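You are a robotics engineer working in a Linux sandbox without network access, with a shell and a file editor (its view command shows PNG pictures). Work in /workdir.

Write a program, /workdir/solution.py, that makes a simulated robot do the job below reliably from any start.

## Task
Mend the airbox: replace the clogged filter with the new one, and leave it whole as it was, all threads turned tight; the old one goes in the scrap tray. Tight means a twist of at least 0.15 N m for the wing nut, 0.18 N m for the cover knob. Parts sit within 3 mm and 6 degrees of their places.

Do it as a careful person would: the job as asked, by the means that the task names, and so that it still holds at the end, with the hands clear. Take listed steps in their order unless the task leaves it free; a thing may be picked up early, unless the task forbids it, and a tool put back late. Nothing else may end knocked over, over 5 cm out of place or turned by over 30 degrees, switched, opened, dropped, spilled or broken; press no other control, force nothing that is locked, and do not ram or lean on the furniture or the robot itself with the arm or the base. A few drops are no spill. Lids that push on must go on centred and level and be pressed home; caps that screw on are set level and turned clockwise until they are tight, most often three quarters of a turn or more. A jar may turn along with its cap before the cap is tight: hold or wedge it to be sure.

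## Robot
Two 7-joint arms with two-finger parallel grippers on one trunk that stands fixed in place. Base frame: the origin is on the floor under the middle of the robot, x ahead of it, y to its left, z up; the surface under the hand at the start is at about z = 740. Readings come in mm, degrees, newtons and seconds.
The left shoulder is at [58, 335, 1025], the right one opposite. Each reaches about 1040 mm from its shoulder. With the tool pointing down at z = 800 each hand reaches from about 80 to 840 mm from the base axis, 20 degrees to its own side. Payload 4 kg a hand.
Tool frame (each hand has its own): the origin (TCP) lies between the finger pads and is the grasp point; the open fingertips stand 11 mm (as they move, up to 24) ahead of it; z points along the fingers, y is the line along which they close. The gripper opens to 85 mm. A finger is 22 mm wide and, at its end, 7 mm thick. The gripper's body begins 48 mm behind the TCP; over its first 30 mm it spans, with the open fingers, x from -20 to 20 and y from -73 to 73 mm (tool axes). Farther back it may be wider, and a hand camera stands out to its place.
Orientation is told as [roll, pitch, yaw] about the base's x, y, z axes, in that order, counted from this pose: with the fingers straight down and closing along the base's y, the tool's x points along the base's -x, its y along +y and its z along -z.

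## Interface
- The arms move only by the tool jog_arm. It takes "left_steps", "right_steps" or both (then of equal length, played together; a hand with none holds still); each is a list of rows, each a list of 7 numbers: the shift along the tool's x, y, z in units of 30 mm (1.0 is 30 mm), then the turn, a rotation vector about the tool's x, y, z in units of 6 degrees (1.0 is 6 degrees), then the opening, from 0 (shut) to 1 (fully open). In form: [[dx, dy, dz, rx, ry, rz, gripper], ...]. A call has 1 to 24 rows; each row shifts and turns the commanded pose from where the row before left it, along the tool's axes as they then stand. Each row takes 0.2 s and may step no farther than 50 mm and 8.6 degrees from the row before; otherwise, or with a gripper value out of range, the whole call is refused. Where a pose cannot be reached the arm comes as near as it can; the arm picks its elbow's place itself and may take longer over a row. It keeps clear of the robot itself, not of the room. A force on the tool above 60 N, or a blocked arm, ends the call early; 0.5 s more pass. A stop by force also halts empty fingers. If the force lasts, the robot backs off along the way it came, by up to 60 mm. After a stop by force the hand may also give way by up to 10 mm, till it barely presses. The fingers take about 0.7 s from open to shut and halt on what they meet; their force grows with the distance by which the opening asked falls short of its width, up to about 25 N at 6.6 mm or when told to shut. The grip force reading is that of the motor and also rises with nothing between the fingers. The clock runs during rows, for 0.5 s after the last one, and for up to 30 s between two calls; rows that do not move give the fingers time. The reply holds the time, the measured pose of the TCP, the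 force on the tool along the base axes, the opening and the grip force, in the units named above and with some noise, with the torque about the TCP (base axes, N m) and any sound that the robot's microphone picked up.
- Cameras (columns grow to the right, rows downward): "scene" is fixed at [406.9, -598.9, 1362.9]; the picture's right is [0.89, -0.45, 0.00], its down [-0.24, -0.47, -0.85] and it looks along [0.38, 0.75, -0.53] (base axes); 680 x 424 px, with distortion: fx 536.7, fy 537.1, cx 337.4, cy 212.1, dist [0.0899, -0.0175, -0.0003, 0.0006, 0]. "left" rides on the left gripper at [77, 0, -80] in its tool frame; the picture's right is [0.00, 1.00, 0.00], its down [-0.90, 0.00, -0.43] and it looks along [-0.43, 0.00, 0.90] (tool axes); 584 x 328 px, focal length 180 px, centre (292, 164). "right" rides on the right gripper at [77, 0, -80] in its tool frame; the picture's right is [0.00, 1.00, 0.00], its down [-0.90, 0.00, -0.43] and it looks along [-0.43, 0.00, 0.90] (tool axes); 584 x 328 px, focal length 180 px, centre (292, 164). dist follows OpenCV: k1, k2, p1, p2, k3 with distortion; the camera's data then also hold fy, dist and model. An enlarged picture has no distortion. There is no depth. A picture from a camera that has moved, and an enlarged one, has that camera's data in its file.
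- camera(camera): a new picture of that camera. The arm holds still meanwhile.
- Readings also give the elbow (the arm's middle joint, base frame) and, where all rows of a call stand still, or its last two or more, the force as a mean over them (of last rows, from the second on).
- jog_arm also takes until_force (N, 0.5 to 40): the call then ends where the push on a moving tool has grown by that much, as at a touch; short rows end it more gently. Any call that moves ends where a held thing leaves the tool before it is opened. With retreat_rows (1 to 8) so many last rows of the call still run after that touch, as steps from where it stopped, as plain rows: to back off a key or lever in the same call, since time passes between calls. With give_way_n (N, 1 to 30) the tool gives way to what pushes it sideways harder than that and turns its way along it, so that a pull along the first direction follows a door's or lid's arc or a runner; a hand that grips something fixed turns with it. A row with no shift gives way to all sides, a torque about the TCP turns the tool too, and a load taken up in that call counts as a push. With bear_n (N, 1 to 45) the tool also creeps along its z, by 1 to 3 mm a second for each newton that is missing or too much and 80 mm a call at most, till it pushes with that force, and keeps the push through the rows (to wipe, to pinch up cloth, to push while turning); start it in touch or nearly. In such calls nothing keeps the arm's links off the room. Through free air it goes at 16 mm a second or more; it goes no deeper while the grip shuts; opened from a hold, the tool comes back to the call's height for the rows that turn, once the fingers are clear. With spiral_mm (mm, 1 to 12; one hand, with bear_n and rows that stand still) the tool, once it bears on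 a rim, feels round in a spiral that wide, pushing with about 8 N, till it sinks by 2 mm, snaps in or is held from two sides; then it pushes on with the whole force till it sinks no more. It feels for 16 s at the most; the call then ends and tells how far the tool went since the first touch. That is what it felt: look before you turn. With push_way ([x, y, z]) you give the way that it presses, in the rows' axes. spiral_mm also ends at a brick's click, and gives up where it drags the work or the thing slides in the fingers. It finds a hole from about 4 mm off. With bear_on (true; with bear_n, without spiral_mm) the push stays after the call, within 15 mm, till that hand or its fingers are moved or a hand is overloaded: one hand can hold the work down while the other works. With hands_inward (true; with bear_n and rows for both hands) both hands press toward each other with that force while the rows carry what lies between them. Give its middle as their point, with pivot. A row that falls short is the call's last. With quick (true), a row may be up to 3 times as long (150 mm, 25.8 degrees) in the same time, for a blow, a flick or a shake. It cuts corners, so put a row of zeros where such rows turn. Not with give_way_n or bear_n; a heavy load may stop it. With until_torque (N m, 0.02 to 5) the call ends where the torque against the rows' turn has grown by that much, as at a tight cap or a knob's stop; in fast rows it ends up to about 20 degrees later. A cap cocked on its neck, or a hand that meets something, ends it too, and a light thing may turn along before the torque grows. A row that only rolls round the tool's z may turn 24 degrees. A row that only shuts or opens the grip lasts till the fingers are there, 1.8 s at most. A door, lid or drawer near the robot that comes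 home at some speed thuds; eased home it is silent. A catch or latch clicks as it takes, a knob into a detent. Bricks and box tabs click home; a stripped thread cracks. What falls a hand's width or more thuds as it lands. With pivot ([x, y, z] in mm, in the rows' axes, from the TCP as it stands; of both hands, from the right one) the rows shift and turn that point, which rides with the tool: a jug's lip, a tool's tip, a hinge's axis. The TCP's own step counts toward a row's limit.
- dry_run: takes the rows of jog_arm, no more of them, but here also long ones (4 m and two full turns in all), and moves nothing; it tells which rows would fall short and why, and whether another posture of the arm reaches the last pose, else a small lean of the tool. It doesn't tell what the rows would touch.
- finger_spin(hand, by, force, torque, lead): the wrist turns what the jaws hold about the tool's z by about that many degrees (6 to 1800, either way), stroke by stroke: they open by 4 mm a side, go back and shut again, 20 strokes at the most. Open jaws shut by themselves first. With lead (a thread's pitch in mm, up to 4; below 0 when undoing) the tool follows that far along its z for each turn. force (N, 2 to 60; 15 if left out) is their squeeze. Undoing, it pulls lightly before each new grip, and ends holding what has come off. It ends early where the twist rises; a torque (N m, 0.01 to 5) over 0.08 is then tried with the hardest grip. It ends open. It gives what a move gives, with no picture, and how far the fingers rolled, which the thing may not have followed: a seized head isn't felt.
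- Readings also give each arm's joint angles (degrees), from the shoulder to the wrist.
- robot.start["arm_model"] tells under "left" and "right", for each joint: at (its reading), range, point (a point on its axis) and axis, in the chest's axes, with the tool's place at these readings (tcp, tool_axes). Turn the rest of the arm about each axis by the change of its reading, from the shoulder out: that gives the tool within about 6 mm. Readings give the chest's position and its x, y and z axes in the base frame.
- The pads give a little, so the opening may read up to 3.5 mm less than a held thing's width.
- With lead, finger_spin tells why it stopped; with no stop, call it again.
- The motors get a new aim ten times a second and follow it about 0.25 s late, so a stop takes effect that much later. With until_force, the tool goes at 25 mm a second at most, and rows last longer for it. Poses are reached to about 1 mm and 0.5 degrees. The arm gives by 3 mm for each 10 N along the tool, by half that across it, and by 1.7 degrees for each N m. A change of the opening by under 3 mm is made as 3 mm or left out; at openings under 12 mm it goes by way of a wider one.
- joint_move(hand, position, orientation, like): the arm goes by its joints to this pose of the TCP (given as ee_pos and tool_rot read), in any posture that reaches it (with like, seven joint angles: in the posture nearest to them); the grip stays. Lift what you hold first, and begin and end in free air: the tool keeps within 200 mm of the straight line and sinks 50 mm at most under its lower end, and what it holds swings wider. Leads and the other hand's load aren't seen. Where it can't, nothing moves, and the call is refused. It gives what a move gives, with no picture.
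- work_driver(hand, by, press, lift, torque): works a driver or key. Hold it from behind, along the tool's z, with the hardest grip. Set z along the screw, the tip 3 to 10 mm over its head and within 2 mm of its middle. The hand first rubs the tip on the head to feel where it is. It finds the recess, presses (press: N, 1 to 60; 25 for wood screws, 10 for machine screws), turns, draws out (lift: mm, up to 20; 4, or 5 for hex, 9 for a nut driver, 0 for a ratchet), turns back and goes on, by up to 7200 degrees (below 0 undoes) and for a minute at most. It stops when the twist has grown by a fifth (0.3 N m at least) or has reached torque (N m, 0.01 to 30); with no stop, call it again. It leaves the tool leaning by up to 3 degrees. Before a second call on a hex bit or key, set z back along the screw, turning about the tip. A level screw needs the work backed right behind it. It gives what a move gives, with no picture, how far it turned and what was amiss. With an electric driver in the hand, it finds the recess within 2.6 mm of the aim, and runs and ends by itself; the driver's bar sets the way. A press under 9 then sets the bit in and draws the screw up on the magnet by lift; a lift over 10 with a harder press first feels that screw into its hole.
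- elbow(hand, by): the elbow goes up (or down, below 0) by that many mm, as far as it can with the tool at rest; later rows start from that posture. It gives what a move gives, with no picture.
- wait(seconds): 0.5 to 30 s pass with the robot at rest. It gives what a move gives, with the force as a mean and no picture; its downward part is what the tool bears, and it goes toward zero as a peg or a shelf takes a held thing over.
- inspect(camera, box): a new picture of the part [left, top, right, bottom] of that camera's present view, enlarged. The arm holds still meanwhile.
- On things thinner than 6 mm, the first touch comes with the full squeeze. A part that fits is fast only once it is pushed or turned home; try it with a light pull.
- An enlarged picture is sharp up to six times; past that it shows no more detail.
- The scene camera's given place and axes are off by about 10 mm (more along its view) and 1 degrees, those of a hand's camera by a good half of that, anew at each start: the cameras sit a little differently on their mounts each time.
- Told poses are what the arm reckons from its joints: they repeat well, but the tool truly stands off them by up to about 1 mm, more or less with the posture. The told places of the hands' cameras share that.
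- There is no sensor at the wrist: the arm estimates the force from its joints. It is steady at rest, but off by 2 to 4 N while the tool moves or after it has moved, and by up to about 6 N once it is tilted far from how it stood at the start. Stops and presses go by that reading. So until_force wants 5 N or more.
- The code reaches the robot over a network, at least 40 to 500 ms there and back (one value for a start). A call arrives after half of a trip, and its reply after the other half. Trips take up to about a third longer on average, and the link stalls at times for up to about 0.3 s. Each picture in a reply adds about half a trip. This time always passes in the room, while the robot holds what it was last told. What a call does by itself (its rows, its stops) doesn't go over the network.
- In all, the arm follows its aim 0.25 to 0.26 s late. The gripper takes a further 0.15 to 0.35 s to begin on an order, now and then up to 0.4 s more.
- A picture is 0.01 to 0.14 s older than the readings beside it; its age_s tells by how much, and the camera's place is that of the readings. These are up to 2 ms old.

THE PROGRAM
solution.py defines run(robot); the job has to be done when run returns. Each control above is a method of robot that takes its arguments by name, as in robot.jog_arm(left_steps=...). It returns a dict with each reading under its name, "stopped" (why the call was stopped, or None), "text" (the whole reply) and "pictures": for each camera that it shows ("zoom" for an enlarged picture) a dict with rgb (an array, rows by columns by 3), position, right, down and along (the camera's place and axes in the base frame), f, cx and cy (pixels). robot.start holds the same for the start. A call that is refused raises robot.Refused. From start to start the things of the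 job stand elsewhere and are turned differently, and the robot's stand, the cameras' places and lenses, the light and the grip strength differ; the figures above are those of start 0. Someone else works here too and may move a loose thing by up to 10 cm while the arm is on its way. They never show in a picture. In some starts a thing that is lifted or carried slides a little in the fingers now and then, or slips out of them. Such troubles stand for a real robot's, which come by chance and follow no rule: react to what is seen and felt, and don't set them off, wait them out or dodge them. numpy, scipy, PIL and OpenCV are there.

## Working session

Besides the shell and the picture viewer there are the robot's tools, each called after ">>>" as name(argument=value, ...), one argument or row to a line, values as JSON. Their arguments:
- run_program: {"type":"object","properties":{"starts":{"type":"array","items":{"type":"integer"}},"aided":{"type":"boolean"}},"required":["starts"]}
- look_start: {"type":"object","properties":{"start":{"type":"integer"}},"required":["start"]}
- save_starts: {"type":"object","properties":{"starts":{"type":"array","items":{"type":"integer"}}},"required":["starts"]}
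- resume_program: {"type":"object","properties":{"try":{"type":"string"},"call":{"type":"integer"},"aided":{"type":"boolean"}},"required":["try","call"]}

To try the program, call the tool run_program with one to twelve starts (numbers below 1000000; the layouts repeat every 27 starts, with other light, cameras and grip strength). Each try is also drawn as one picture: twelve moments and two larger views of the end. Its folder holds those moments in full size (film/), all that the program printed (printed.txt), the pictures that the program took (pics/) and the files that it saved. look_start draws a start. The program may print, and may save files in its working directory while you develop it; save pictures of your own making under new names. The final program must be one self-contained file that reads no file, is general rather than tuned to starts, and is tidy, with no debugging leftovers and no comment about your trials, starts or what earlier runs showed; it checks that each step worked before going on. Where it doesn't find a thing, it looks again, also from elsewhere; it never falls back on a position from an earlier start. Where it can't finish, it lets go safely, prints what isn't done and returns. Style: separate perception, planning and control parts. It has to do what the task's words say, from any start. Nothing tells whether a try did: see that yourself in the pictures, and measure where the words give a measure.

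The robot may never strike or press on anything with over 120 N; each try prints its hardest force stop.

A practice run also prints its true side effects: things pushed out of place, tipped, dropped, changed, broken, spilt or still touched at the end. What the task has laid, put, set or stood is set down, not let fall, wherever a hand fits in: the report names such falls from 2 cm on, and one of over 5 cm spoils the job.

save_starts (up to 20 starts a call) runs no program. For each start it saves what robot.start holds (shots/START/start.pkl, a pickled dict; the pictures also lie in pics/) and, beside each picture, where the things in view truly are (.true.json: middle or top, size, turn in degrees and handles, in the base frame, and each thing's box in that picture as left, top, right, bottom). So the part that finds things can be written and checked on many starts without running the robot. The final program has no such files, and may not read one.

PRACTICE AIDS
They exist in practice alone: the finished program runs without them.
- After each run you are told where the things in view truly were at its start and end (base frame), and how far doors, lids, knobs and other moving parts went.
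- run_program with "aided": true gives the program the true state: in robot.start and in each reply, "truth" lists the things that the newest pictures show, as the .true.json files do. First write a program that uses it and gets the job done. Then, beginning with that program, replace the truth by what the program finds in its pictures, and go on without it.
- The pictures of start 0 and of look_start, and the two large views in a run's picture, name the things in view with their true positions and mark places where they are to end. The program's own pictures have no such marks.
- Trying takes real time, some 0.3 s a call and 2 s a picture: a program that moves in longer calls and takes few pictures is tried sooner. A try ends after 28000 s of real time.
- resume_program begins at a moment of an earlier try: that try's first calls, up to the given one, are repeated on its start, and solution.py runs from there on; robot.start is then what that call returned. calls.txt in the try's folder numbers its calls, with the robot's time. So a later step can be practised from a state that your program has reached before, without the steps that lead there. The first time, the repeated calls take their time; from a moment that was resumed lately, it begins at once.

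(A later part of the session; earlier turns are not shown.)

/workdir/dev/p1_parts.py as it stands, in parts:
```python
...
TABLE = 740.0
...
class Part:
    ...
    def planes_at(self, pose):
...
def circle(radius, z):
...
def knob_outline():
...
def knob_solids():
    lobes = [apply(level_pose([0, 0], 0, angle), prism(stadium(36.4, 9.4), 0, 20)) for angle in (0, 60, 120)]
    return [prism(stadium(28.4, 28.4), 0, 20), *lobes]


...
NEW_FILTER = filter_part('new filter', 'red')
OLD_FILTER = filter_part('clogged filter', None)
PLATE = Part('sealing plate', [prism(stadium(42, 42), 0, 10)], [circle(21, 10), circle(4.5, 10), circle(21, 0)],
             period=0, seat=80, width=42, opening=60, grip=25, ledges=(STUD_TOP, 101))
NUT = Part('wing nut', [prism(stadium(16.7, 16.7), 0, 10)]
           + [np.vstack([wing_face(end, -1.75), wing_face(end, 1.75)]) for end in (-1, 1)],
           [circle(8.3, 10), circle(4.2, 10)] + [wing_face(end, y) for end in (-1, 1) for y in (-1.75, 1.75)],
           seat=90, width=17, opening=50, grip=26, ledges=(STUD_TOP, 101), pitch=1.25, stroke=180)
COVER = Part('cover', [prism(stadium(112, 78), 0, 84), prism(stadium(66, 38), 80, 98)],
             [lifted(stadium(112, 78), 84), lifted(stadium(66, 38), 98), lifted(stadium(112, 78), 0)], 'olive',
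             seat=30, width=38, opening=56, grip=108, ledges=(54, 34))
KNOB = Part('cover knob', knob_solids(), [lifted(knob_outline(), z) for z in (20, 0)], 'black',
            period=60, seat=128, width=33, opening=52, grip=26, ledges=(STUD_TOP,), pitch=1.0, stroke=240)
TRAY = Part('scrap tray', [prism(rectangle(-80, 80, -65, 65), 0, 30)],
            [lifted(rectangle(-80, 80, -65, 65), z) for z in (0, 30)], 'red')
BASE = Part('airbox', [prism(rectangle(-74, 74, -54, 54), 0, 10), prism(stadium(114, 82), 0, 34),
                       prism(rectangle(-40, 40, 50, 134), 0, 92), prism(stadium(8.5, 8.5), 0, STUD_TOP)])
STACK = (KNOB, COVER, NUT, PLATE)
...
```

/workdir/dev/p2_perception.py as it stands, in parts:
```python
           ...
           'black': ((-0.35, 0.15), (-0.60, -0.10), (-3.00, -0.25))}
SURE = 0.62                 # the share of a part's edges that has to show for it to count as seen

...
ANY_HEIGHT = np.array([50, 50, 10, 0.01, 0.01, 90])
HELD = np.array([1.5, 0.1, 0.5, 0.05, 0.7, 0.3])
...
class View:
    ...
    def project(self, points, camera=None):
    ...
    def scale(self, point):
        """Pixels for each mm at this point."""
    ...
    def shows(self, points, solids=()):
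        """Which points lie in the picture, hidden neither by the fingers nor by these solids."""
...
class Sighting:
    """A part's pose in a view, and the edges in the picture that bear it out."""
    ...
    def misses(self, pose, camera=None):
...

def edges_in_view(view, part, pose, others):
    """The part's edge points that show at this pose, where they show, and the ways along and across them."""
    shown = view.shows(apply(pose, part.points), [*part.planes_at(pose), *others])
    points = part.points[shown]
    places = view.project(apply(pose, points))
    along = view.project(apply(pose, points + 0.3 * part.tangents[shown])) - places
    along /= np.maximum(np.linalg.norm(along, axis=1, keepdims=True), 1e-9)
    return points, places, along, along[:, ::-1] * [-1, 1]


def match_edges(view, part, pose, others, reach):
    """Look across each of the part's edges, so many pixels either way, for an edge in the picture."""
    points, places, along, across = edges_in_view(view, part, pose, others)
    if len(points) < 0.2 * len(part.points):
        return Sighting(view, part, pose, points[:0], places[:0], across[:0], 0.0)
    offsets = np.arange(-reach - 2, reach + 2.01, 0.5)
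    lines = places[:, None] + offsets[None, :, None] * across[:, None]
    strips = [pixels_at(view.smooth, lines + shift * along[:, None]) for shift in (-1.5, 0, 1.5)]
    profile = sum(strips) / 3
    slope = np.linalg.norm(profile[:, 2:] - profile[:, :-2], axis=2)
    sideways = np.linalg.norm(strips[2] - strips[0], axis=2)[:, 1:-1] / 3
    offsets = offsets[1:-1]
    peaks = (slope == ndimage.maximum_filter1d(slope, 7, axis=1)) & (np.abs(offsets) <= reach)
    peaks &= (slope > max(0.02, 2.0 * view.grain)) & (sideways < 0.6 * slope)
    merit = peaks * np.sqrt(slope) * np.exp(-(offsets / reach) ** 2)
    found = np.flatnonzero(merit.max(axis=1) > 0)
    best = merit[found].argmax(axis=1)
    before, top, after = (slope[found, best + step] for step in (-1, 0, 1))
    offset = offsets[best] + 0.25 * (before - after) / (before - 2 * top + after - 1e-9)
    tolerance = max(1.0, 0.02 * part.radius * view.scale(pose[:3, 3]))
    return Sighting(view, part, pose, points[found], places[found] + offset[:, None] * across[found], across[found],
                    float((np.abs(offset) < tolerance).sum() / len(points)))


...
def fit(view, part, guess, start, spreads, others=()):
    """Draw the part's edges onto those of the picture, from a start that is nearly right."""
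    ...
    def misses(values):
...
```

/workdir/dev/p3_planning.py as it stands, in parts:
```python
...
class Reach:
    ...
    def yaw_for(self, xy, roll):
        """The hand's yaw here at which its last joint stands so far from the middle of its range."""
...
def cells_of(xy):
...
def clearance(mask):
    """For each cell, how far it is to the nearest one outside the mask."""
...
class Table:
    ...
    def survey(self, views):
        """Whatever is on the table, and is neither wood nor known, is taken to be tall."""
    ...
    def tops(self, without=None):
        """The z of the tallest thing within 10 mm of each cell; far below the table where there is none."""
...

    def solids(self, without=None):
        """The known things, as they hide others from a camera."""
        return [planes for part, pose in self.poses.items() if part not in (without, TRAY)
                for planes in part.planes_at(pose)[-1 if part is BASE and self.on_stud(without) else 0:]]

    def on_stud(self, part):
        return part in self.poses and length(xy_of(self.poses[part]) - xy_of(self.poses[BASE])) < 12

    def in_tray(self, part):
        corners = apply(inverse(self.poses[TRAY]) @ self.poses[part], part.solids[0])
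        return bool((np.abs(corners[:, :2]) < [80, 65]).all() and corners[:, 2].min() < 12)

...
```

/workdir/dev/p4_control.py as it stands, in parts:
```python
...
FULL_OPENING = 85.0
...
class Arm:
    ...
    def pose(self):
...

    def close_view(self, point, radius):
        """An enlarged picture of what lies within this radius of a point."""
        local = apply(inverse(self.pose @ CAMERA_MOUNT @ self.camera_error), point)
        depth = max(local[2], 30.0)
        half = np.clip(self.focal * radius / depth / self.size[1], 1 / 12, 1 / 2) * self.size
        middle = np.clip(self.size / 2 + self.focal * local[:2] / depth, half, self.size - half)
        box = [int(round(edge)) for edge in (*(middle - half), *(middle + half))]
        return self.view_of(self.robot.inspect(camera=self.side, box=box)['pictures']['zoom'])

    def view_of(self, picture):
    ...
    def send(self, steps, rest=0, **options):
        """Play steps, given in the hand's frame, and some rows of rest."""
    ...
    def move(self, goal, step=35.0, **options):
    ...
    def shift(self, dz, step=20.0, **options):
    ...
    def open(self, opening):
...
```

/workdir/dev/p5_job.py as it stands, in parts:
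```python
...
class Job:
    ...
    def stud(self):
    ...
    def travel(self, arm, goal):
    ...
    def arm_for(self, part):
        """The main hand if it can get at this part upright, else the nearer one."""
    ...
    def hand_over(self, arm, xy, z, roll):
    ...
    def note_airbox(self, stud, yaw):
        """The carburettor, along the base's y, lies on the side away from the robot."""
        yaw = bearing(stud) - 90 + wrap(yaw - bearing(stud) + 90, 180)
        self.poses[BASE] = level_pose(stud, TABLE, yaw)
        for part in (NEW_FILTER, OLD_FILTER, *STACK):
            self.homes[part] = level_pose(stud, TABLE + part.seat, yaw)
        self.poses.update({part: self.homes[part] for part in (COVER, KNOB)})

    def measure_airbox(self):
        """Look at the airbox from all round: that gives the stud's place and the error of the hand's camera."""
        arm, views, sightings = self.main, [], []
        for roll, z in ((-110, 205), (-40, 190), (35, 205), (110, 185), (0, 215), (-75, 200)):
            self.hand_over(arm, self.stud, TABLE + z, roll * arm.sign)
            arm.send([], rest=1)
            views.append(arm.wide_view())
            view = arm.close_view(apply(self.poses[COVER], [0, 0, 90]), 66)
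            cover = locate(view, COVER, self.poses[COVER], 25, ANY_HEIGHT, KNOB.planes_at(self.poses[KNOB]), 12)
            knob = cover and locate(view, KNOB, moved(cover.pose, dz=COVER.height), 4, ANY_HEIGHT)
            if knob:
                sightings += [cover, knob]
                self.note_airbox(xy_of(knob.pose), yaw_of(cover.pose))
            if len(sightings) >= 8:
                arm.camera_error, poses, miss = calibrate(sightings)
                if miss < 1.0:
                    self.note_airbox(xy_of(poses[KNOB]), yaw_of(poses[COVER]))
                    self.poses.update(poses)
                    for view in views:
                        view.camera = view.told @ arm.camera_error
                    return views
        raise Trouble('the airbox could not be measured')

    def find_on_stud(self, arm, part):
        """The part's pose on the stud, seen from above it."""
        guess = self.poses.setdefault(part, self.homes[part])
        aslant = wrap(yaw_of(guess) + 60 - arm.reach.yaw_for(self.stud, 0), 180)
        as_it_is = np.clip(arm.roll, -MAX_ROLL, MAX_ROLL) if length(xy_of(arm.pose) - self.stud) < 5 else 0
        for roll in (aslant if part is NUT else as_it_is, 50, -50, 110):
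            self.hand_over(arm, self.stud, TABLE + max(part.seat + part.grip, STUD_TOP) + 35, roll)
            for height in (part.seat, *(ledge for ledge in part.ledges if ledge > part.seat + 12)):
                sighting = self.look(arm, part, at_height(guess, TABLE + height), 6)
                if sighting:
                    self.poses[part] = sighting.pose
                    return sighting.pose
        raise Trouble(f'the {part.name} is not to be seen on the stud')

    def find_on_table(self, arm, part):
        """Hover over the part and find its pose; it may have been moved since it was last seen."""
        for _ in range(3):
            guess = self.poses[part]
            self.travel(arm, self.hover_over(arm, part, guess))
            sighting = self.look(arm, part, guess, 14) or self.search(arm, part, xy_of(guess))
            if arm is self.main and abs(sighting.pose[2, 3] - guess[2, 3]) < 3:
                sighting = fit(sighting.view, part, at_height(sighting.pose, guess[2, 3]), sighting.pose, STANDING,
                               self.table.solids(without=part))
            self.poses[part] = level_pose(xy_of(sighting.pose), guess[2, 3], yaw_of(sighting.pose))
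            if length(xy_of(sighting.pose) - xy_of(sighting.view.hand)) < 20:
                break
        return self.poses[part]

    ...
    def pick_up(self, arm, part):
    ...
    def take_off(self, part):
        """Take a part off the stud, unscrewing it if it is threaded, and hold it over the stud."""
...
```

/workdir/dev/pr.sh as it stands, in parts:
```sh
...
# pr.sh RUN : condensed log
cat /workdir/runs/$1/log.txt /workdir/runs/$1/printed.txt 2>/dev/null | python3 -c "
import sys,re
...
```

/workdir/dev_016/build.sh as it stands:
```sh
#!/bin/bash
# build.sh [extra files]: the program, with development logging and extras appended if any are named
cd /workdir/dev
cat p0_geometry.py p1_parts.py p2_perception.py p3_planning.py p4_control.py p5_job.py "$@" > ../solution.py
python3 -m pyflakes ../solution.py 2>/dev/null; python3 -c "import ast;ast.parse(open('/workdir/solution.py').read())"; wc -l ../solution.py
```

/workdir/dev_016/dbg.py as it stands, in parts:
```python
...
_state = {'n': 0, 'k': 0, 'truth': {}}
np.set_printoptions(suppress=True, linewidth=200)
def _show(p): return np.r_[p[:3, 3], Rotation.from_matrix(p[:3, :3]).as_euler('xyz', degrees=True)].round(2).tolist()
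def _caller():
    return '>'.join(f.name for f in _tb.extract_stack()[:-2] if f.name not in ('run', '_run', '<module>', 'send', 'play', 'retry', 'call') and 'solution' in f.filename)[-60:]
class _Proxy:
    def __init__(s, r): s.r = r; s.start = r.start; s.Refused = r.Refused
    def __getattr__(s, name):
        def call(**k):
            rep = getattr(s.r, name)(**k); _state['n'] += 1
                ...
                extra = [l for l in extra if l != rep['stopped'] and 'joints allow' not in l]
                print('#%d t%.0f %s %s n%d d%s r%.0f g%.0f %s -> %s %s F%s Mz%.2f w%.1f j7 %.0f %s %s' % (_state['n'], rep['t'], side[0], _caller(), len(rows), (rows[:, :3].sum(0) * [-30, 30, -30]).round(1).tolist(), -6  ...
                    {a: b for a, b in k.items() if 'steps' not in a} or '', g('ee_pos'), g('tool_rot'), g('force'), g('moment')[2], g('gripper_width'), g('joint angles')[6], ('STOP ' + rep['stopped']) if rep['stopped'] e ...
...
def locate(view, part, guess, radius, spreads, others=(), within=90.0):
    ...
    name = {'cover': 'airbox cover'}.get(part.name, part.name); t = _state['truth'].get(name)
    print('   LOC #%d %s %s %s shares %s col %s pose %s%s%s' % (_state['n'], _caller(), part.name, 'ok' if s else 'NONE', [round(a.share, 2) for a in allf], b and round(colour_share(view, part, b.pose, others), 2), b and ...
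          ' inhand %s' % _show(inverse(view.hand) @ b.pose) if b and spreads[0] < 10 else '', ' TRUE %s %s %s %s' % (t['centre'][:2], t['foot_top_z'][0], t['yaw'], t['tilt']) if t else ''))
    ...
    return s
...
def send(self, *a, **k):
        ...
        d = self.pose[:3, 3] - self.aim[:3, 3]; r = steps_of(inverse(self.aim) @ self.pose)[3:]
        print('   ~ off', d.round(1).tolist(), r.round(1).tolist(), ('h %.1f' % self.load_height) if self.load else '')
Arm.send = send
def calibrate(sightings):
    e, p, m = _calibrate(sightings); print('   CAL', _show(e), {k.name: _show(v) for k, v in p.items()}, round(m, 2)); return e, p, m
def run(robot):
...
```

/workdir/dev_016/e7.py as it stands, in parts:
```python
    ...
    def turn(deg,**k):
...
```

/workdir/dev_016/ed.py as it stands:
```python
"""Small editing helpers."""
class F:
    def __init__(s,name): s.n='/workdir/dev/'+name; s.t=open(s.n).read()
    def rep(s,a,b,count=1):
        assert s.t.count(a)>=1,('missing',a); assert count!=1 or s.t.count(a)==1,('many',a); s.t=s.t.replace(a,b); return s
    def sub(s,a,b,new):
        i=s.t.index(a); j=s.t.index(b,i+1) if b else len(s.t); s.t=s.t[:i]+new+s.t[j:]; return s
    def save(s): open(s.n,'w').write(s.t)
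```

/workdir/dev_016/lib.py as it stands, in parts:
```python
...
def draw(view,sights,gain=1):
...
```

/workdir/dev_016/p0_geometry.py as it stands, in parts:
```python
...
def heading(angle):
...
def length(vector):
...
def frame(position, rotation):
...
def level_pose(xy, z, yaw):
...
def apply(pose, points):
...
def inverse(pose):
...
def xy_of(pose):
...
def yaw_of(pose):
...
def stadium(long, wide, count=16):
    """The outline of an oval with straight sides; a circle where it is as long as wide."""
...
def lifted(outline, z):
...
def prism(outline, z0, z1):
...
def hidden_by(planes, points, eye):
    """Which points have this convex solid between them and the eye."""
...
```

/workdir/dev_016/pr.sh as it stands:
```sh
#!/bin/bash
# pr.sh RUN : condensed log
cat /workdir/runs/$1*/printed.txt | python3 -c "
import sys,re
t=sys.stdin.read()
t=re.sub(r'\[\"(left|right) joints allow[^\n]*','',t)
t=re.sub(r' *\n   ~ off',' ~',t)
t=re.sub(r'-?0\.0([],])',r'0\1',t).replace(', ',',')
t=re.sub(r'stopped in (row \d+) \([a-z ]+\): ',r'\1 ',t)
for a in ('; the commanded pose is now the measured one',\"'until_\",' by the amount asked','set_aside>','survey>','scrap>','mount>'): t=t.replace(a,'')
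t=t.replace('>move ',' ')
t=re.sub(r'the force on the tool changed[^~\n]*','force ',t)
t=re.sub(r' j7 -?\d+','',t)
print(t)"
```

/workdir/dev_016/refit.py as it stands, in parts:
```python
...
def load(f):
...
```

```bash
cd /workdir/dev && cat > /tmp/e2.py <<'EOF'
import sys; sys.path.insert(0,'/workdir/dev')
from ed import F
f=F('p2_perception.py')
f.sub('def edges_in_view(','    offsets = np.arange(-reach - 2','''def edges_in_view(view, part, pose, others):
    """The part's edge points that show at this pose, where they show, and the ways along and across them.

    There are none if too much of the part is hidden to tell it by.
    """
    eye = apply(inverse(pose), view.camera[:3, 3])
    shown = ~np.any([hidden_by(planes, part.points, eye) for planes in part.planes], axis=0)
    facing = shown.sum()
    shown[shown] = view.shows(apply(pose, part.points[shown]), others)
    shown &= shown.sum() > 0.5 * facing
    points = part.points[shown]
    places = view.project(apply(pose, points))
    along = view.project(apply(pose, points + 0.3 * part.tangents[shown])) - places
    along /= np.maximum(np.linalg.norm(along, axis=1, keepdims=True), 1e-9)
    return points, places, along, along[:, ::-1] * [-1, 1]


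def match_edges(view, part, pose, others, reach):
    """Look across each of the part's edges, so many pixels either way, for an edge in the picture."""
    points, places, along, across = edges_in_view(view, part, pose, others)
    if not len(points):
        return Sighting(view, part, pose, points, places, across, 0.0)
''')
f.rep('''        if len(points) < 0.2 * len(part.points):
            continue''','''        if not len(points):
            continue''')
f.save()

f=F('p3_planning.py')
f.sub('    def solids(self, without=None):','    def on_stud(','''    def solids(self, without=None):
        """The known things, as they hide another one from a camera."""
        things = [part for part in self.poses if part not in (without, TRAY)]
        if self.on_stud(without):
            things = [part for part in things if not self.on_stud(part)]
        return [planes for part in things for planes in part.planes_at(self.poses[part])] + self.stud_planes()

    def stud_planes(self):
        return BASE.planes_at(self.poses[BASE])[-1:] if BASE in self.poses else []

''')
f.rep("return part in self.poses and length(","return part in self.poses and BASE in self.poses and length(")
f.save()

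f=F('p4_control.py')
f.rep('''    def close_view(''','''    def sharp_view(self):
        """The middle of the wide view, pieced together from four enlarged pictures."""
        wide, high = map(int, self.size * 3 // 8)
        left, top = int(self.size[0]) // 2 - wide, int(self.size[1]) // 11
        tiles = [[self.robot.inspect(camera=self.side, box=[x, y, x + wide, y + high])['pictures']['zoom']
                  for x in (left, left + wide)] for y in (top, top + high)]
        return self.view_of({**tiles[0][0], 'rgb': np.vstack([np.hstack([t['rgb'] for t in row]) for row in tiles])})

    def close_view(''')
f.save()

f=F('p5_job.py')
f.rep("self.poses.update({part: self.homes[part] for part in (COVER, KNOB)})","self.poses.update({part: self.homes[part] for part in (OLD_FILTER, *STACK)})")
f.rep("KNOB.planes_at(self.poses[KNOB]), 12)","KNOB.planes_at(self.poses[KNOB]),\n                           12 if sightings else 90)")
f.rep("guess = self.poses.setdefault(part, self.homes[part])","guess = self.poses[part]")
f.save()

f=F('dbg.py')
f.rep("np.set_printoptions(suppress=True, linewidth=200)\n","""np.set_printoptions(suppress=True, linewidth=200)
import builtins as _b
_file = open('log.txt', 'w')
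def _log(*a): _b.print(*a, file=_file, flush=True)
def print(*a):
    _log(*a)
    if not str(a[0]).startswith('done'): _b.print('#%d' % _state['n'], *[str(x)[:400 if 'Traceback' not in str(x) else 9000] for x in a])
""")
f.rep("print('#%d t%.0f","_log('#%d t%.0f").rep("print('   LOC","_log('   LOC").rep("print('   ~ off","_log('   ~ off").rep("print('   CAL","_log('   CAL")
f.rep("'retry', 'call')","'retry', 'call', '<genexpr>', 'feed')")
f.save()
EOF
python3 /tmp/e2.py; sed -i 's#/workdir/runs/$1/log.txt /workdir/runs/$1/printed.txt 2>/dev/null#$(ls /workdir/runs/$1/log.txt /workdir/runs/$1/printed.txt 2>/dev/null | head -1)#' pr.sh
cat > exp_drop.py <<'EOF'


# ---- experiment: let parts fall near the airbox and record how they look
import pickle as _pk
def _record(job, arm, part, centre):
    views = []
    for roll, z in ((0, 185), (115, 175), (-115, 175)):
        job.hand_over(arm, centre, TABLE + z, roll)
        arm.send([], rest=1)
        v = arm.sharp_view()
        views.append(dict(told=v.told, camera=v.camera, hand=v.hand, table=v.table, fingers=v.fingers, focal=v.focal, centre=v.centre, jpg=cv2.imencode('.png', v.rgb)[1]))
    name = {'cover': 'airbox cover'}.get(part.name, part.name); t = _state['truth'].get(name)
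    with open('drop%04d.pkl' % _state['n'], 'wb') as f:
        _pk.dump(dict(part=part.name, centre=centre, views=views, truth=dict(_state['truth']), poses={k.name: v for k, v in job.poses.items()}, bare=np.packbits(job.table.bare)), f)
    print('drop', part.name, t and (t['centre'], t['yaw'], t['tilt']))
    return t
def _exp(job):
    job.survey(); arm = job.main
    rng = np.random.default_rng(int(abs(job.stud[0] * 1e4)) % 100000)
    front = yaw_of(job.poses[BASE]) - 90
    for part in (KNOB, COVER, NUT, PLATE, OLD_FILTER, NEW_FILTER):
        for k in range(3):
            try:
                if job.table.on_stud(part): job.take_off(part)
                elif job.arm_for(part) is arm: job.pick_up(arm, part)
                else: break
                free = clearance(job.table.bare & (job.table.tops() == 0))
                spots = [job.stud + heading(front + rng.uniform(-110, 110)) * (part.radius + rng.uniform(25, 75)) for _ in range(4)]
                spot = max(spots, key=lambda s: free[tuple(cells_of(job.stud + (s - job.stud) / length(s - job.stud) * 150))] + rng.uniform(0, 20))
                if part is COVER: spot = job.stud + (spot - job.stud) * 1.25
                hand = level_pose(spot, TABLE + 160 + part.grip, arm.reach.yaw_for(spot, rng.uniform(-90, 90)))
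                job.travel(arm, hand)
                arm.move(frame(hand[:3, 3], turn([*(heading(rng.uniform(0, 360)) * rng.uniform(5, 35)), 0]) @ hand[:3, :3]))
                arm.open(FULL_OPENING); arm.move(hand)
            except Mishap as m:
                print('mishap', m); spot = xy_of(arm.pose); arm.open(FULL_OPENING); arm.shift(30); job.poses.pop(part, None)
            t = _record(job, arm, part, spot + rng.normal(0, 15, 2))
            if not t: break
            job.poses[part] = level_pose(t['centre'][:2], t['foot_top_z'][0] if t['tilt'] < 3 else t['centre'][2] - part.height / 2, t['yaw'])
            if t['tilt'] > 3 or t['foot_top_z'][0] > 742: break
Job.run = _exp
EOF
./build.sh dbg.py exp_drop.py && python3 refit.py 017_start3 | awk '{print $1,$2,$3,$4,$5,$6}' | tr '\n' ';'
```

```text
1510 ../solution.py
loc0004 cover 0.2s [0.98, 0.98, 0.96,;loc0005 new filt 0.2s [0.99, 0.99,;loc0006 scrap tr 0.2s [0.93, 0.92,;loc0013 cover 0.2s [0.94, 0.93, 0.69,;oc0013k cover kn 0.1s [0.64, 0.63,;loc0017 cover 0.1s [0.91, 0.9, 0.9,;oc0017k cover kn 0.1s [0.7, 0.7,;loc0021 cover 0.1s [0.86, 0.86, 0.85,;oc0021k cover kn 0.1s [0.76, 0.75,;loc0025 cover 0.1s [0.89, 0.88, 0.88,;oc0025k cover kn 0.1s [0.7, 0.68,;oc0028k cover kn 0.2s [0.91, 0.9,;oc0081k cover kn 0.1s [0.61, 0.61,;loc0091 cover 0.2s [0.96, 0.96, 0.96,;loc0097 cover 0.1s [0.96, 0.96, 0.95];loc0106 wing nut 0.3s [0.89, 0.88,;loc0178 wing nut 0.2s [0.77, 0.77,;loc0188 sealing 0.1s [0.98, 0.98, 0.98];loc0194 sealing 0.1s [0.94, 0.94, 0.51];loc0202 scrap tr 0.2s [0.93, 0.92,;loc0205 clogged 0.2s [0.98, 0.98, 0.98,;loc0213 clogged 0.1s [0.95, 0.95, 0.95];loc0224 new filt 0.3s [0.97, 0.97,;loc0242 new filt 0.3s [0.99, 0.99,;loc0250 new filt 0.1s [0.97, 0.97,;loc0252 new filt 0.1s [0.92, 0.92,;loc0265 new filt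 0.2s [0.99, 0.99,;loc0268 sealing 0.1s [0.98, 0.98, 0.98];loc0276 sealing 0.1s [0.96, 0.95, 0.95];loc0278 sealing 0.1s [0.95, 0.95, 0.57];loc0297 sealing 0.1s [0.98, 0.97, 0.97];loc0301 wing nut 0.5s [0.84, 0.84,;loc0307 wing nut 0.2s [0.84, 0.84,;loc0309 wing nut 0.2s [0.9, 0.9,;loc0385 wing nut 0.2s [0.81, 0.46,;loc0389 cover 0.3s [0.96, 0.96, 0.96,;loc0399 cover 0.1s [0.93, 0.93, 0.93];loc0401 cover 0.1s [0.96, 0.96, 0.96];loc0416 cover 0.2s [0.94, 0.94, 0.94,;oc0420k cover kn 0.3s [0.74, 0.74,;oc0426k cover kn 0.1s [0.63, 0.63,;oc0428k cover kn 0.1s [0.66, 0.64,;oc0499k cover kn 0.2s [0.9, 0.89,;
```

```bash
cd /workdir/dev && cat > vw.py <<'EOF'
"""vw.py out.png run:n ... : saved looks side by side, plain and with the fitted edges."""
from refit import *
from PIL import Image
ims=[]; S=300
for a in sys.argv[2:]:
    r,n=a.split(':'); k=n.endswith('k'); f=glob.glob('/workdir/runs/%s/loc%04d%s.pkl'%(r,int(n.rstrip('k')),'k'*k))[0]
    d,v,p=load(f); g=200/max(np.percentile(v.rgb,90),60)
    s=match_edges(v,p,d['pose'],d['others'],2) if d['pose'] is not None else None
    mid=v.project(apply(d['pose'] if s else d['guess'],[0,0,p.height*.6])); R=max(60,1.35*max(p.radius,p.height/2)*v.scale(d['guess'][:3,3]+[0,0,p.height]))
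    M=np.array([[1,0,R-mid[0]],[0,1,R-mid[1]]])*S/2/R
    im=cv2.warpAffine(draw(v,[],g),M,(S,S)); o=im.copy()
    if s:
        _,pl,_,_=edges_in_view(v,p,s.pose,d['others']); good=v.project(apply(s.pose,s.points))[np.abs(s.misses(s.pose))<max(1,.02*p.radius*v.scale(s.pose[:3,3]))]
        for P,c in ((pl,(255,0,255)),(good,(0,255,0))):
            for q in P@M[:,:2].T+M[:,2]: cv2.circle(o,(int(q[0]*16),int(q[1]*16)),16,c,-1,cv2.LINE_AA,4)
    ims.append(np.vstack([im,o]))
Image.fromarray(np.hstack(ims)).save(sys.argv[1])
EOF
python3 vw.py /tmp/a.png 017_start3:13k 017_start3:81k 017_start3:420k 017_start3:426k; grep -h "cover knob" ../runs/017_start*/printed.txt | grep LOC | sed 's/.*>\([a-z_>]*\) cover knob \([a-zA-Z]*\) shares \[\([0-9.]*\).*/\1 \2 \3/' | sort | awk '{k=$1" "$2; a[k]=a[k]" "$3} END{for(k in a)print k":"a[k]}'
```

```text
check_hold NONE: 0.52 0.52 0.54 0.54 0.56 0.58 0.58 0.58 0.58 0.58 0.59 0.6 0.61 0.61
check_hold ok: 0.62 0.62 0.63 0.64 0.65 0.65 0.66 0.66 0.67
look ok: 0.72 0.73 0.74 0.76 0.76 0.78 0.79 0.81 0.86 0.89 0.89 0.9 0.9 0.91 0.91 0.91 0.92 0.92 0.92 0.93 0.93 0.95 0.95
measure_airbox ok: 0.62 0.63 0.63 0.63 0.63 0.64 0.64 0.64 0.64 0.65 0.65 0.66 0.66 0.66 0.66 0.67 0.67 0.67 0.67 0.68 0.68 0.68 0.68 0.69 0.69 0.69 0.69 0.7 0.7 0.7 0.7 0.7 0.71 0.71 0.71 0.71 0.71 0.72 0.72 0.72 0.73 0.74 0.76 0.77
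measure_airbox NONE: 0.58 0.6 0.61 0.61 0.61 0.62 0.62
```

View /tmp/a.png

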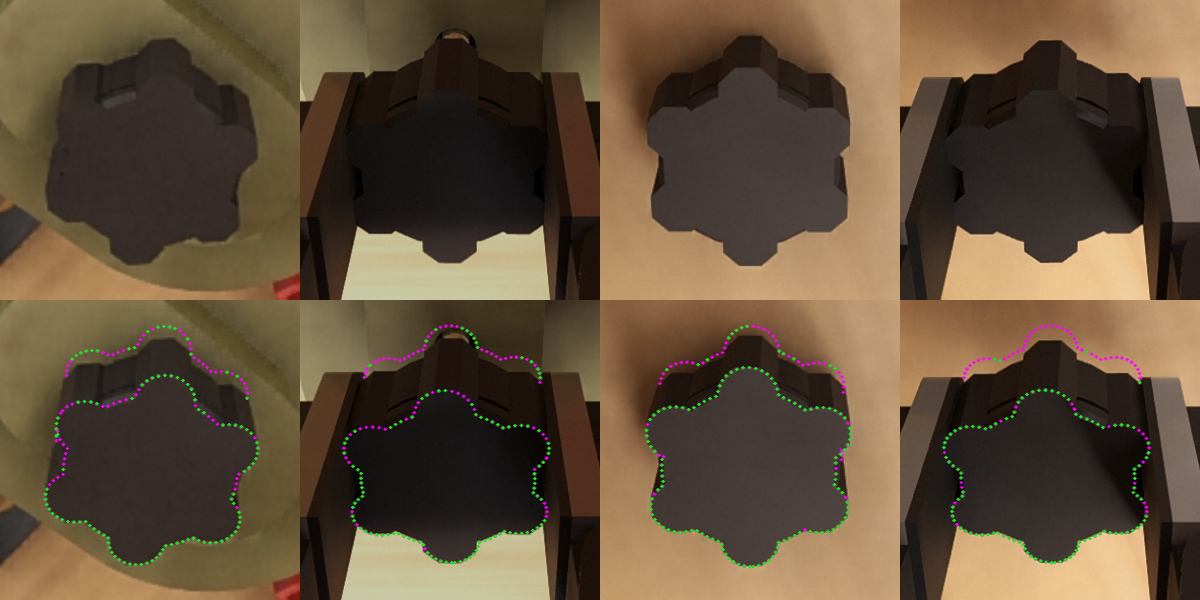

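```bash
cd /workdir/dev && cat > /tmp/t.py <<'EOF'
import sys; sys.path.insert(0,'/workdir/dev')
from refit import *
fs=sorted(glob.glob('/workdir/runs/017_start[3458]/loc*k.pkl')+glob.glob('/workdir/runs/017_start1[12]/loc*k.pkl'))
D=[load(f) for f in fs]
for z in (None,2,3,4,5,6,7):
    P=Part('k',[s+np.where(s[:,2:]<1,[0,0,z or 0],0) for s in knob_solids()],[lifted(knob_outline(),h) for h in ((20,z) if z else (20,))],'black',period=60)
    out={True:[],False:[]}
    for d,v,p in D:
        if d['pose'] is None: continue
        held=d['spreads'][0]<10
        s=fit(v,P,d['guess'],d['pose'],HELD if held else ANY_HEIGHT,d['others']); out[held].append(s.share)
    print(z,{k:np.percentile(v,[0,10,50]).round(2) for k,v in out.items()})
EOF
python3 /tmp/t.py
```

```text
None {True: array([0.62, 0.7 , 0.75]), False: array([0.73, 0.78, 0.88])}
2 {True: array([0.5 , 0.59, 0.62]), False: array([0.6 , 0.63, 0.73])}
3 {True: array([0.6 , 0.63, 0.67]), False: array([0.64, 0.66, 0.75])}
4 {True: array([0.57, 0.66, 0.69]), False: array([0.7 , 0.73, 0.81])}
5 {True: array([0.63, 0.69, 0.72]), False: array([0.7 , 0.73, 0.8 ])}
6 {True: array([0.59, 0.6 , 0.65]), False: array([0.61, 0.69, 0.77])}
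7 {True: array([0.52, 0.55, 0.62]), False: array([0.56, 0.61, 0.69])}
```

```bash
cd /workdir/dev && python3 - <<'EOF'
import sys; sys.path.insert(0,'/workdir/dev')
from ed import F
f=F('p1_parts.py')
f.rep("prism(stadium(36.4, 9.4), 0, 20))","prism(stadium(36.4, 9.4), 4.5, 20))").rep("[prism(stadium(28.4, 28.4), 0, 20), *lobes]","[prism(stadium(28.4, 28.4), 4.5, 20), prism(stadium(18, 18), 0, 5), *lobes]").rep("for z in (20, 0)], 'black'","for z in (20, 4.5)], 'black'").save()
f=F('p2_perception.py')
f.rep("SURE = 0.62 ","SURE = 0.60 ").save()
EOF
./build.sh dbg.py exp_drop.py
```

```text
1510 ../solution.py
```

>>> run_program(
  starts=[1,2,13,14,15,16,27,30,32,33,35,38],
  aided=true,
)

```text
start 1: the program ran to its end; ended at 284 s after 133 calls; force stops 0; side effects: none; picture: runs/018_start1/film.png
truly, at the start (base frame, mm): new filter middle [616.0, -230.0, 765.0], turned -17.0 degrees; airbox cover middle [650.0, 0.0, 819.0], turned -90.0 degrees; cover knob middle [650.0, 0.0, 878.0], turned -90.0 degrees; scrap tray top [635.0, 250.0, 744.0], turned -54.0 degrees; scrap tray middle [635.0, 250.0, 755.0], turned -54.0 degrees
truly, at the end (base frame, mm): new filter middle [616.0, -230.0, 765.0], turned -17.0 degrees; sealing plate middle [650.0, 0.0, 825.0], turned -90.0 degrees; airbox cover middle [418.0, 334.0, 789.0], turned 0.0 degrees; wing nut middle [650.0, 0.0, 839.0], turned -90.0 degrees; cover knob middle [490.0, 2.0, 750.0], turned 159.0 degrees; clogged filter middle [650.0, 0.0, 795.0], turned -90.0 degrees; scrap tray top [635.0, 250.0, 744.0], turned -54.0 degrees; scrap tray middle [635.0, 250.0, 755.0], turned -54.0 degrees
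#111 drop cover knob ([490.0, 2.0, 750.0], 159.0, 180)
#123 stopping: row 1 steps farther than a row can; nothing moved
#132 not done: find the airbox, the new filter and the tray; take off the cover knob; take off the cover; take off the wing nut; take off the sealing plate; put the clogged filter in the tray; fit the new filter; fit the sealing plate; fit the wing nut; fit the cover; fit the cover knob
#132 real seconds 265

start 2: the program ran to its end; ended at 176 s after 89 calls; force stops 0; side effects: none; picture: runs/018_start2/film.png
truly, at the start (base frame, mm): new filter middle [496.0, -143.0, 765.0], turned -13.0 degrees; airbox cover middle [600.0, 0.0, 819.0], turned -90.0 degrees; cover knob middle [600.0, 0.0, 878.0], turned -90.0 degrees; scrap tray top [623.0, 206.0, 744.0], turned -119.0 degrees; scrap tray middle [623.0, 206.0, 755.0], turned -119.0 degrees
truly, at the end (base frame, mm): new filter middle [496.0, -143.0, 765.0], turned -13.0 degrees; airbox cover middle [600.0, 0.0, 819.0], turned -90.0 degrees; cover knob middle [481.0, 50.0, 750.0], turned -155.0 degrees; scrap tray top [623.0, 206.0, 744.0], turned -119.0 degrees; scrap tray middle [623.0, 206.0, 755.0], turned -119.0 degrees
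#80 stopping: row 1 steps farther than a row can; nothing moved
#88 not done: find the airbox, the new filter and the tray; take off the cover knob; take off the cover; take off the wing nut; take off the sealing plate; put the clogged filter in the tray; fit the new filter; fit the sealing plate; fit the wing nut; fit the cover; fit the cover knob
#88 real seconds 170

start 13: the program ran to its end; ended at 182 s after 88 calls; force stops 0; side effects: none; picture: runs/018_start13/film.png
truly, at the start (base frame, mm): new filter middle [611.0, -232.0, 765.0], turned 120.0 degrees; airbox cover middle [600.0, 0.0, 819.0], turned -90.0 degrees; cover knob middle [600.0, 0.0, 878.0], turned -90.0 degrees; scrap tray top [489.0, 236.0, 744.0], turned -82.0 degrees; scrap tray middle [489.0, 236.0, 755.0], turned -82.0 degrees
truly, at the end (base frame, mm): new filter middle [611.0, -232.0, 765.0], turned 120.0 degrees; airbox cover middle [600.0, 0.0, 819.0], turned -90.0 degrees; cover knob middle [480.0, -40.0, 750.0], turned 19.0 degrees; scrap tray top [489.0, 236.0, 744.0], turned -82.0 degrees; scrap tray middle [489.0, 236.0, 755.0], turned -82.0 degrees; leaflet middle [898.0, 20.0, 873.0], turned -100.0 degrees
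#79 stopping: row 1 steps farther than a row can; nothing moved
#87 not done: find the airbox, the new filter and the tray; take off the cover knob; take off the cover; take off the wing nut; take off the sealing plate; put the clogged filter in the tray; fit the new filter; fit the sealing plate; fit the wing nut; fit the cover; fit the cover knob
#87 real seconds 171

start 14: the program ran to its end; ended at 214 s after 119 calls; force stops 0; side effects: none; picture: runs/018_start14/film.png
truly, at the start (base frame, mm): new filter middle [446.0, -125.0, 765.0], turned 144.0 degrees; airbox cover middle [600.0, -50.0, 819.0], turned -90.0 degrees; cover knob middle [600.0, -50.0, 878.0], turned -90.0 degrees; scrap tray top [565.0, 195.0, 744.0], turned -83.0 degrees; scrap tray middle [565.0, 195.0, 755.0], turned -83.0 degrees
truly, at the end (base frame, mm): new filter middle [446.0, -125.0, 765.0], turned 144.0 degrees; sealing plate middle [600.0, -50.0, 825.0], turned -90.0 degrees; airbox cover middle [571.0, -251.0, 789.0], turned -170.0 degrees; wing nut middle [600.0, -50.0, 839.0], turned -90.0 degrees; cover knob middle [695.0, -161.0, 750.0], turned -5.0 degrees; clogged filter middle [600.0, -50.0, 795.0], turned -90.0 degrees; scrap tray top [565.0, 195.0, 744.0], turned -83.0 degrees; leaflet middle [850.0, -94.0, 873.0], turned -104.0 degrees; scrap tray middle [565.0, 195.0, 755.0], turned -83.0 degrees
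#100 drop cover knob ([695.0, -161.0, 750.0], -5.0, 180)
#110 stopping: row 1 steps farther than a row can; nothing moved
#118 not done: find the airbox, the new filter and the tray; take off the cover knob; take off the cover; take off the wing nut; take off the sealing plate; put the clogged filter in the tray; fit the new filter; fit the sealing plate; fit the wing nut; fit the cover; fit the cover knob
#118 real seconds 202

start 15: the program ran to its end; ended at 226 s after 103 calls; force stops 0; side effects: none; picture: runs/018_start15/film.png
truly, at the start (base frame, mm): new filter middle [725.0, -233.0, 765.0], turned -72.0 degrees; airbox cover middle [650.0, 0.0, 819.0], turned -90.0 degrees; cover knob middle [650.0, 0.0, 878.0], turned -90.0 degrees; scrap tray top [761.0, 182.0, 744.0], turned -88.0 degrees
truly, at the end (base frame, mm): new filter middle [725.0, -233.0, 765.0], turned -72.0 degrees; airbox cover middle [650.0, 0.0, 819.0], turned -90.0 degrees; cover knob middle [525.0, 5.0, 750.0], turned 25.0 degrees; scrap tray top [761.0, 182.0, 744.0], turned -88.0 degrees; scrap tray middle [761.0, 182.0, 755.0], turned -88.0 degrees; leaflet middle [960.0, -35.0, 873.0], turned -94.0 degrees
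#94 stopping: row 1 steps farther than a row can; nothing moved
#102 not done: find the airbox, the new filter and the tray; take off the cover knob; take off the cover; take off the wing nut; take off the sealing plate; put the clogged filter in the tray; fit the new filter; fit the sealing plate; fit the wing nut; fit the cover; fit the cover knob
#102 real seconds 208

start 16: the program ran to its end; ended at 208 s after 100 calls; force stops 0; side effects: none; picture: runs/018_start16/film.png
truly, at the start (base frame, mm): new filter middle [579.0, -177.0, 765.0], turned 50.0 degrees; airbox cover middle [650.0, 0.0, 819.0], turned -90.0 degrees; cover knob middle [650.0, 0.0, 878.0], turned -90.0 degrees; scrap tray top [711.0, 240.0, 744.0], turned -78.0 degrees
truly, at the end (base frame, mm): new filter middle [579.0, -177.0, 765.0], turned 50.0 degrees; airbox cover middle [650.0, 0.0, 819.0], turned -90.0 degrees; cover knob middle [526.0, -70.0, 750.0], turned 140.0 degrees; scrap tray top [711.0, 240.0, 744.0], turned -78.0 degrees; scrap tray middle [711.0, 240.0, 755.0], turned -78.0 degrees; leaflet middle [965.0, -122.0, 873.0], turned -80.0 degrees
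#91 stopping: row 1 steps farther than a row can; nothing moved
#99 not done: find the airbox, the new filter and the tray; take off the cover knob; take off the cover; take off the wing nut; take off the sealing plate; put the clogged filter in the tray; fit the new filter; fit the sealing plate; fit the wing nut; fit the cover; fit the cover knob
#99 real seconds 198

start 27: the program ran to its end; ended at 208 s after 89 calls; force stops 0; side effects: none; picture: runs/018_start27/film.png
truly, at the start (base frame, mm): new filter middle [681.0, -111.0, 765.0], turned -61.0 degrees; airbox cover middle [600.0, 50.0, 819.0], turned -90.0 degrees; cover knob middle [600.0, 50.0, 878.0], turned -90.0 degrees; scrap tray top [710.0, 248.0, 744.0], turned -75.0 degrees; scrap tray middle [710.0, 248.0, 755.0], turned -75.0 degrees
truly, at the end (base frame, mm): new filter middle [681.0, -111.0, 765.0], turned -61.0 degrees; airbox cover middle [600.0, 50.0, 819.0], turned -90.0 degrees; cover knob middle [468.0, 80.0, 750.0], turned -152.0 degrees; scrap tray top [710.0, 248.0, 744.0], turned -75.0 degrees; scrap tray middle [710.0, 248.0, 755.0], turned -75.0 degrees
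#80 stopping: row 1 steps farther than a row can; nothing moved
#88 not done: find the airbox, the new filter and the tray; take off the cover knob; take off the cover; take off the wing nut; take off the sealing plate; put the clogged filter in the tray; fit the new filter; fit the sealing plate; fit the wing nut; fit the cover; fit the cover knob
#88 real seconds 182

start 30: the program ran to its end; ended at 224 s after 98 calls; force stops 0; side effects: none; picture: runs/018_start30/film.png
truly, at the start (base frame, mm): new filter middle [779.0, -283.0, 765.0], turned -173.0 degrees; airbox cover middle [650.0, 0.0, 819.0], turned -90.0 degrees; cover knob middle [650.0, 0.0, 878.0], turned -90.0 degrees; scrap tray top [676.0, 203.0, 744.0], turned -108.0 degrees
truly, at the end (base frame, mm): new filter middle [779.0, -283.0, 765.0], turned -173.0 degrees; airbox cover middle [650.0, 0.0, 819.0], turned -90.0 degrees; cover knob middle [525.0, -10.0, 750.0], turned 24.0 degrees; scrap tray top [676.0, 203.0, 744.0], turned -108.0 degrees; scrap tray middle [676.0, 203.0, 755.0], turned -108.0 degrees
#89 stopping: row 1 steps farther than a row can; nothing moved
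#97 not done: find the airbox, the new filter and the tray; take off the cover knob; take off the cover; take off the wing nut; take off the sealing plate; put the clogged filter in the tray; fit the new filter; fit the sealing plate; fit the wing nut; fit the cover; fit the cover knob
#97 real seconds 200

start 32: the program ran to its end; ended at 184 s after 91 calls; force stops 0; side effects: none; picture: runs/018_start32/film.png
truly, at the start (base frame, mm): new filter middle [472.0, -18.0, 765.0], turned 122.0 degrees; airbox cover middle [600.0, 0.0, 819.0], turned -90.0 degrees; cover knob middle [600.0, 0.0, 878.0], turned -90.0 degrees; scrap tray top [471.0, 183.0, 744.0], turned -83.0 degrees; scrap tray middle [471.0, 183.0, 755.0], turned -83.0 degrees
truly, at the end (base frame, mm): new filter middle [472.0, -18.0, 765.0], turned 122.0 degrees; airbox cover middle [600.0, 0.0, 819.0], turned -90.0 degrees; cover knob middle [497.0, -145.0, 750.0], turned 132.0 degrees; scrap tray top [471.0, 183.0, 744.0], turned -83.0 degrees; scrap tray middle [471.0, 183.0, 755.0], turned -83.0 degrees; leaflet middle [845.0, 113.0, 873.0], turned -86.0 degrees
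#82 stopping: row 1 steps farther than a row can; nothing moved
#90 not done: find the airbox, the new filter and the tray; take off the cover knob; take off the cover; take off the wing nut; take off the sealing plate; put the clogged filter in the tray; fit the new filter; fit the sealing plate; fit the wing nut; fit the cover; fit the cover knob
#90 real seconds 174

start 33: the program ran to its end; ended at 271 s after 129 calls; force stops 0; side effects: none; picture: runs/018_start33/film.png
truly, at the start (base frame, mm): new filter middle [802.0, 268.0, 765.0], turned 24.0 degrees; airbox cover middle [566.0, 424.0, 819.0], turned -45.0 degrees; cover knob middle [566.0, 424.0, 878.0], turned -45.0 degrees; scrap tray top [478.0, 659.0, 744.0], turned -55.0 degrees; scrap tray middle [478.0, 659.0, 755.0], turned -55.0 degrees
truly, at the end (base frame, mm): 
#107 drop cover knob ([615.0, 397.0, 910.0], 138.0, 8)
#120 stopping: row 1 steps farther than a row can; nothing moved
#128 not done: find the airbox, the new filter and the tray; take off the cover knob; take off the cover; take off the wing nut; take off the sealing plate; put the clogged filter in the tray; fit the new filter; fit the sealing plate; fit the wing nut; fit the cover; fit the cover knob
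#128 real seconds 245

start 35: the program ran to its end; ended at 201 s after 89 calls; force stops 0; side effects: none; picture: runs/018_start35/film.png
truly, at the start (base frame, mm): new filter middle [542.0, 5.0, 765.0], turned 167.0 degrees; airbox cover middle [650.0, 50.0, 819.0], turned -90.0 degrees; cover knob middle [650.0, 50.0, 878.0], turned -90.0 degrees; scrap tray top [608.0, 256.0, 744.0], turned -111.0 degrees; scrap tray middle [608.0, 256.0, 755.0], turned -111.0 degrees
truly, at the end (base frame, mm): new filter middle [542.0, 5.0, 765.0], turned 167.0 degrees; airbox cover middle [650.0, 50.0, 819.0], turned -90.0 degrees; cover knob middle [526.0, 109.0, 750.0], turned 95.0 degrees; scrap tray top [608.0, 256.0, 744.0], turned -111.0 degrees; scrap tray middle [608.0, 256.0, 755.0], turned -111.0 degrees
#80 stopping: row 1 steps farther than a row can; nothing moved
#88 not done: find the airbox, the new filter and the tray; take off the cover knob; take off the cover; take off the wing nut; take off the sealing plate; put the clogged filter in the tray; fit the new filter; fit the sealing plate; fit the wing nut; fit the cover; fit the cover knob
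#88 real seconds 183

start 38: the program ran to its end; ended at 47 s after 37 calls; force stops 0; side effects: none; picture: runs/018_start38/film.png
truly, at the start (base frame, mm): new filter middle [499.0, 40.0, 765.0], turned -176.0 degrees; airbox cover middle [650.0, 100.0, 819.0], turned -90.0 degrees; cover knob middle [650.0, 100.0, 878.0], turned -90.0 degrees; scrap tray top [644.0, 351.0, 744.0], turned -95.0 degrees; scrap tray middle [644.0, 351.0, 755.0], turned -95.0 degrees
truly, at the end (base frame, mm): new filter middle [499.0, 40.0, 765.0], turned -176.0 degrees; airbox cover middle [650.0, 100.0, 819.0], turned -90.0 degrees; cover knob middle [650.0, 100.0, 878.0], turned -77.0 degrees; scrap tray top [644.0, 351.0, 744.0], turned -95.0 degrees; scrap tray middle [644.0, 351.0, 755.0], turned -95.0 degrees; leaflet middle [933.0, 237.0, 873.0], turned -87.0 degrees
#35 stopping: the left arm cannot get to where it is needed
#37 not done: find the airbox, the new filter and the tray; take off the cover knob; take off the cover; take off the wing nut; take off the sealing plate; put the clogged filter in the tray; fit the new filter; fit the sealing plate; fit the wing nut; fit the cover; fit the cover knob
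#37 real seconds 45
```

```bash
cd /workdir && dev/pr.sh 018_start38 | tail -16 | cut -c1-330; grep -h "joints allow" runs/01[78]*/printed.txt runs/018*/log.txt | head -2 | cut -c1-500
```

```text
#26 t28 l _exp>take_off>open n2 d[0,0,0] r-0 g52  -> [635.7,106.7,931.8] [0.3,0,-94.6] F[-1.7,0,0.3] Mz-0.09 w52.4 ~ [-9.7,12.0,6.9] [0.3,0,-2.4] 
#27 t32 l _exp>take_off>find_on_stud>hand_over>travel n15 d[-6.9,-1.4,4.0] r-109 g52  -> [641.4,112.5,935.8] [0.2,0.2,156.0] F[-0.5,1.1,-0.5] Mz0.00 w52.4 ~ [-9.5,11.6,6.9] [0.2,0.2,-2.5] 
   LOC #28 _exp>take_off>find_on_stud>look cover knob ok shares [0.88,0.87,0.87] col 1.0 pose [650.77,101.59,867.31,0,0,-89.36] TRUE [650,100] 868.0 -90.0 0
#29 t36 l _exp>take_off>unscrew>grasp>travel n18 d[0,0,0] r-128 g52  -> [641.6,112.9,936.1] [-0.2,0.3,28.5] F[-1.6,0.3,0] Mz-0.08 w52.4 ~ [-9.3,12.1,7.3] [-0.2,0.3,-2.1] 
#30 t37 l _exp>take_off>unscrew>grasp n1 d[0,0,-13.7] r0 g52  -> [642.0,113.4,922.6] [-0.2,0.2,28.7] F[-0.9,0.3,0.5] Mz-0.02 w52.4 ~ [-8.9,12.6,7.5] [-0.2,0.2,-1.9] 
#31 t39 l _exp>take_off>unscrew>grasp n5 d[0,0,-22.0] r0 g52 {force': 12} -> [642.6,111.0,907.2] [-0.9,-0.1,28.5] F[-1.4,-1.7,10.8] Mz0.07 w53.7 ~ [-8.3,10.2,14.1] [-0.9,-0.1,-2.1] 
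#32 t41 l _exp>take_off>unscrew>grasp>settle n2 d[1.2,-7.8,-8.4] r0 g52  -> [648.0,101.1,900.9] [-1.4,0,28.2] F[2.0,-6.0,11.8] Mz0.04 w56.7 ~ [-5.4,3.3,12.0] [-1.4,0,-2.4] 
#33 t42 l _exp>take_off>unscrew>grasp>settle n2 d[1.4,-1.0,-4.7] r0 g52  -> [649.0,98.6,897.6] [-1.5,0,28.0] F[3.1,-9.3,13.1] Mz0.00 w58.3 ~ [-6.1,1.0,13.4] [-1.5,0,-2.6] 
#34 t43 l _exp>take_off>unscrew>grasp>settle n2 d[1.7,0.6,-2.7] r0 g52  -> [649.7,104.4,889.6] [-0.8,0.1,28.2] F[0.7,-4.8,6.6] Mz-0.17 w58.1 ~ [-6.5,5.5,8.1] [-0.8,0.1,-2.4] 
#35 t44 l _exp>take_off>unscrew>grasp>settle n2 d[-0.5,-2.2,2.1] r0 g52  -> [649.8,103.9,889.6] [-0.5,0.1,28.3] F[-1.5,-2.3,4.8] Mz-0.12 w57.5 ~ [-7.2,7.1,6.0] [-0.5,0.1,-2.3] 
stopping: the left arm cannot get to where it is needed
#36 t45 l give_up n2 d[0,0,56.2] r0 g52  -> [650.9,107.1,906.5] [-0.2,0.3,28.4] F[-1.3,-0.1,-0.2] Mz-0.05 w54.0  ['left hand out of reach,approached as far as the arm can: row 1 (row 1: joint 1 at its end (1 is at the shoulder); short by 8.0 mm and 0.0 degrees)'] ~ [-6.1,10.3,-33.3] [-0.2,0.3,-2.2] 
#37 t46 r give_up n1 d[0,0,0] r-0 g85  -> [349.6,-400.4,1029.7] [-0.1,0,-62.6] F[-0.2,-0.8,0.5] Mz0.03 w85.3 ~ [0.1,-0.4,-0.1] [-0.1,0,-0.1] 
not done: find the airbox,the new filter and the tray; take off the cover knob; take off the cover; take off the wing nut; take off the sealing plate; put the clogged filter in the tray; fit the new filter; fit the sealing plate; fit the wing nut; fit the cover; fit the cover knob
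real seconds 45
```

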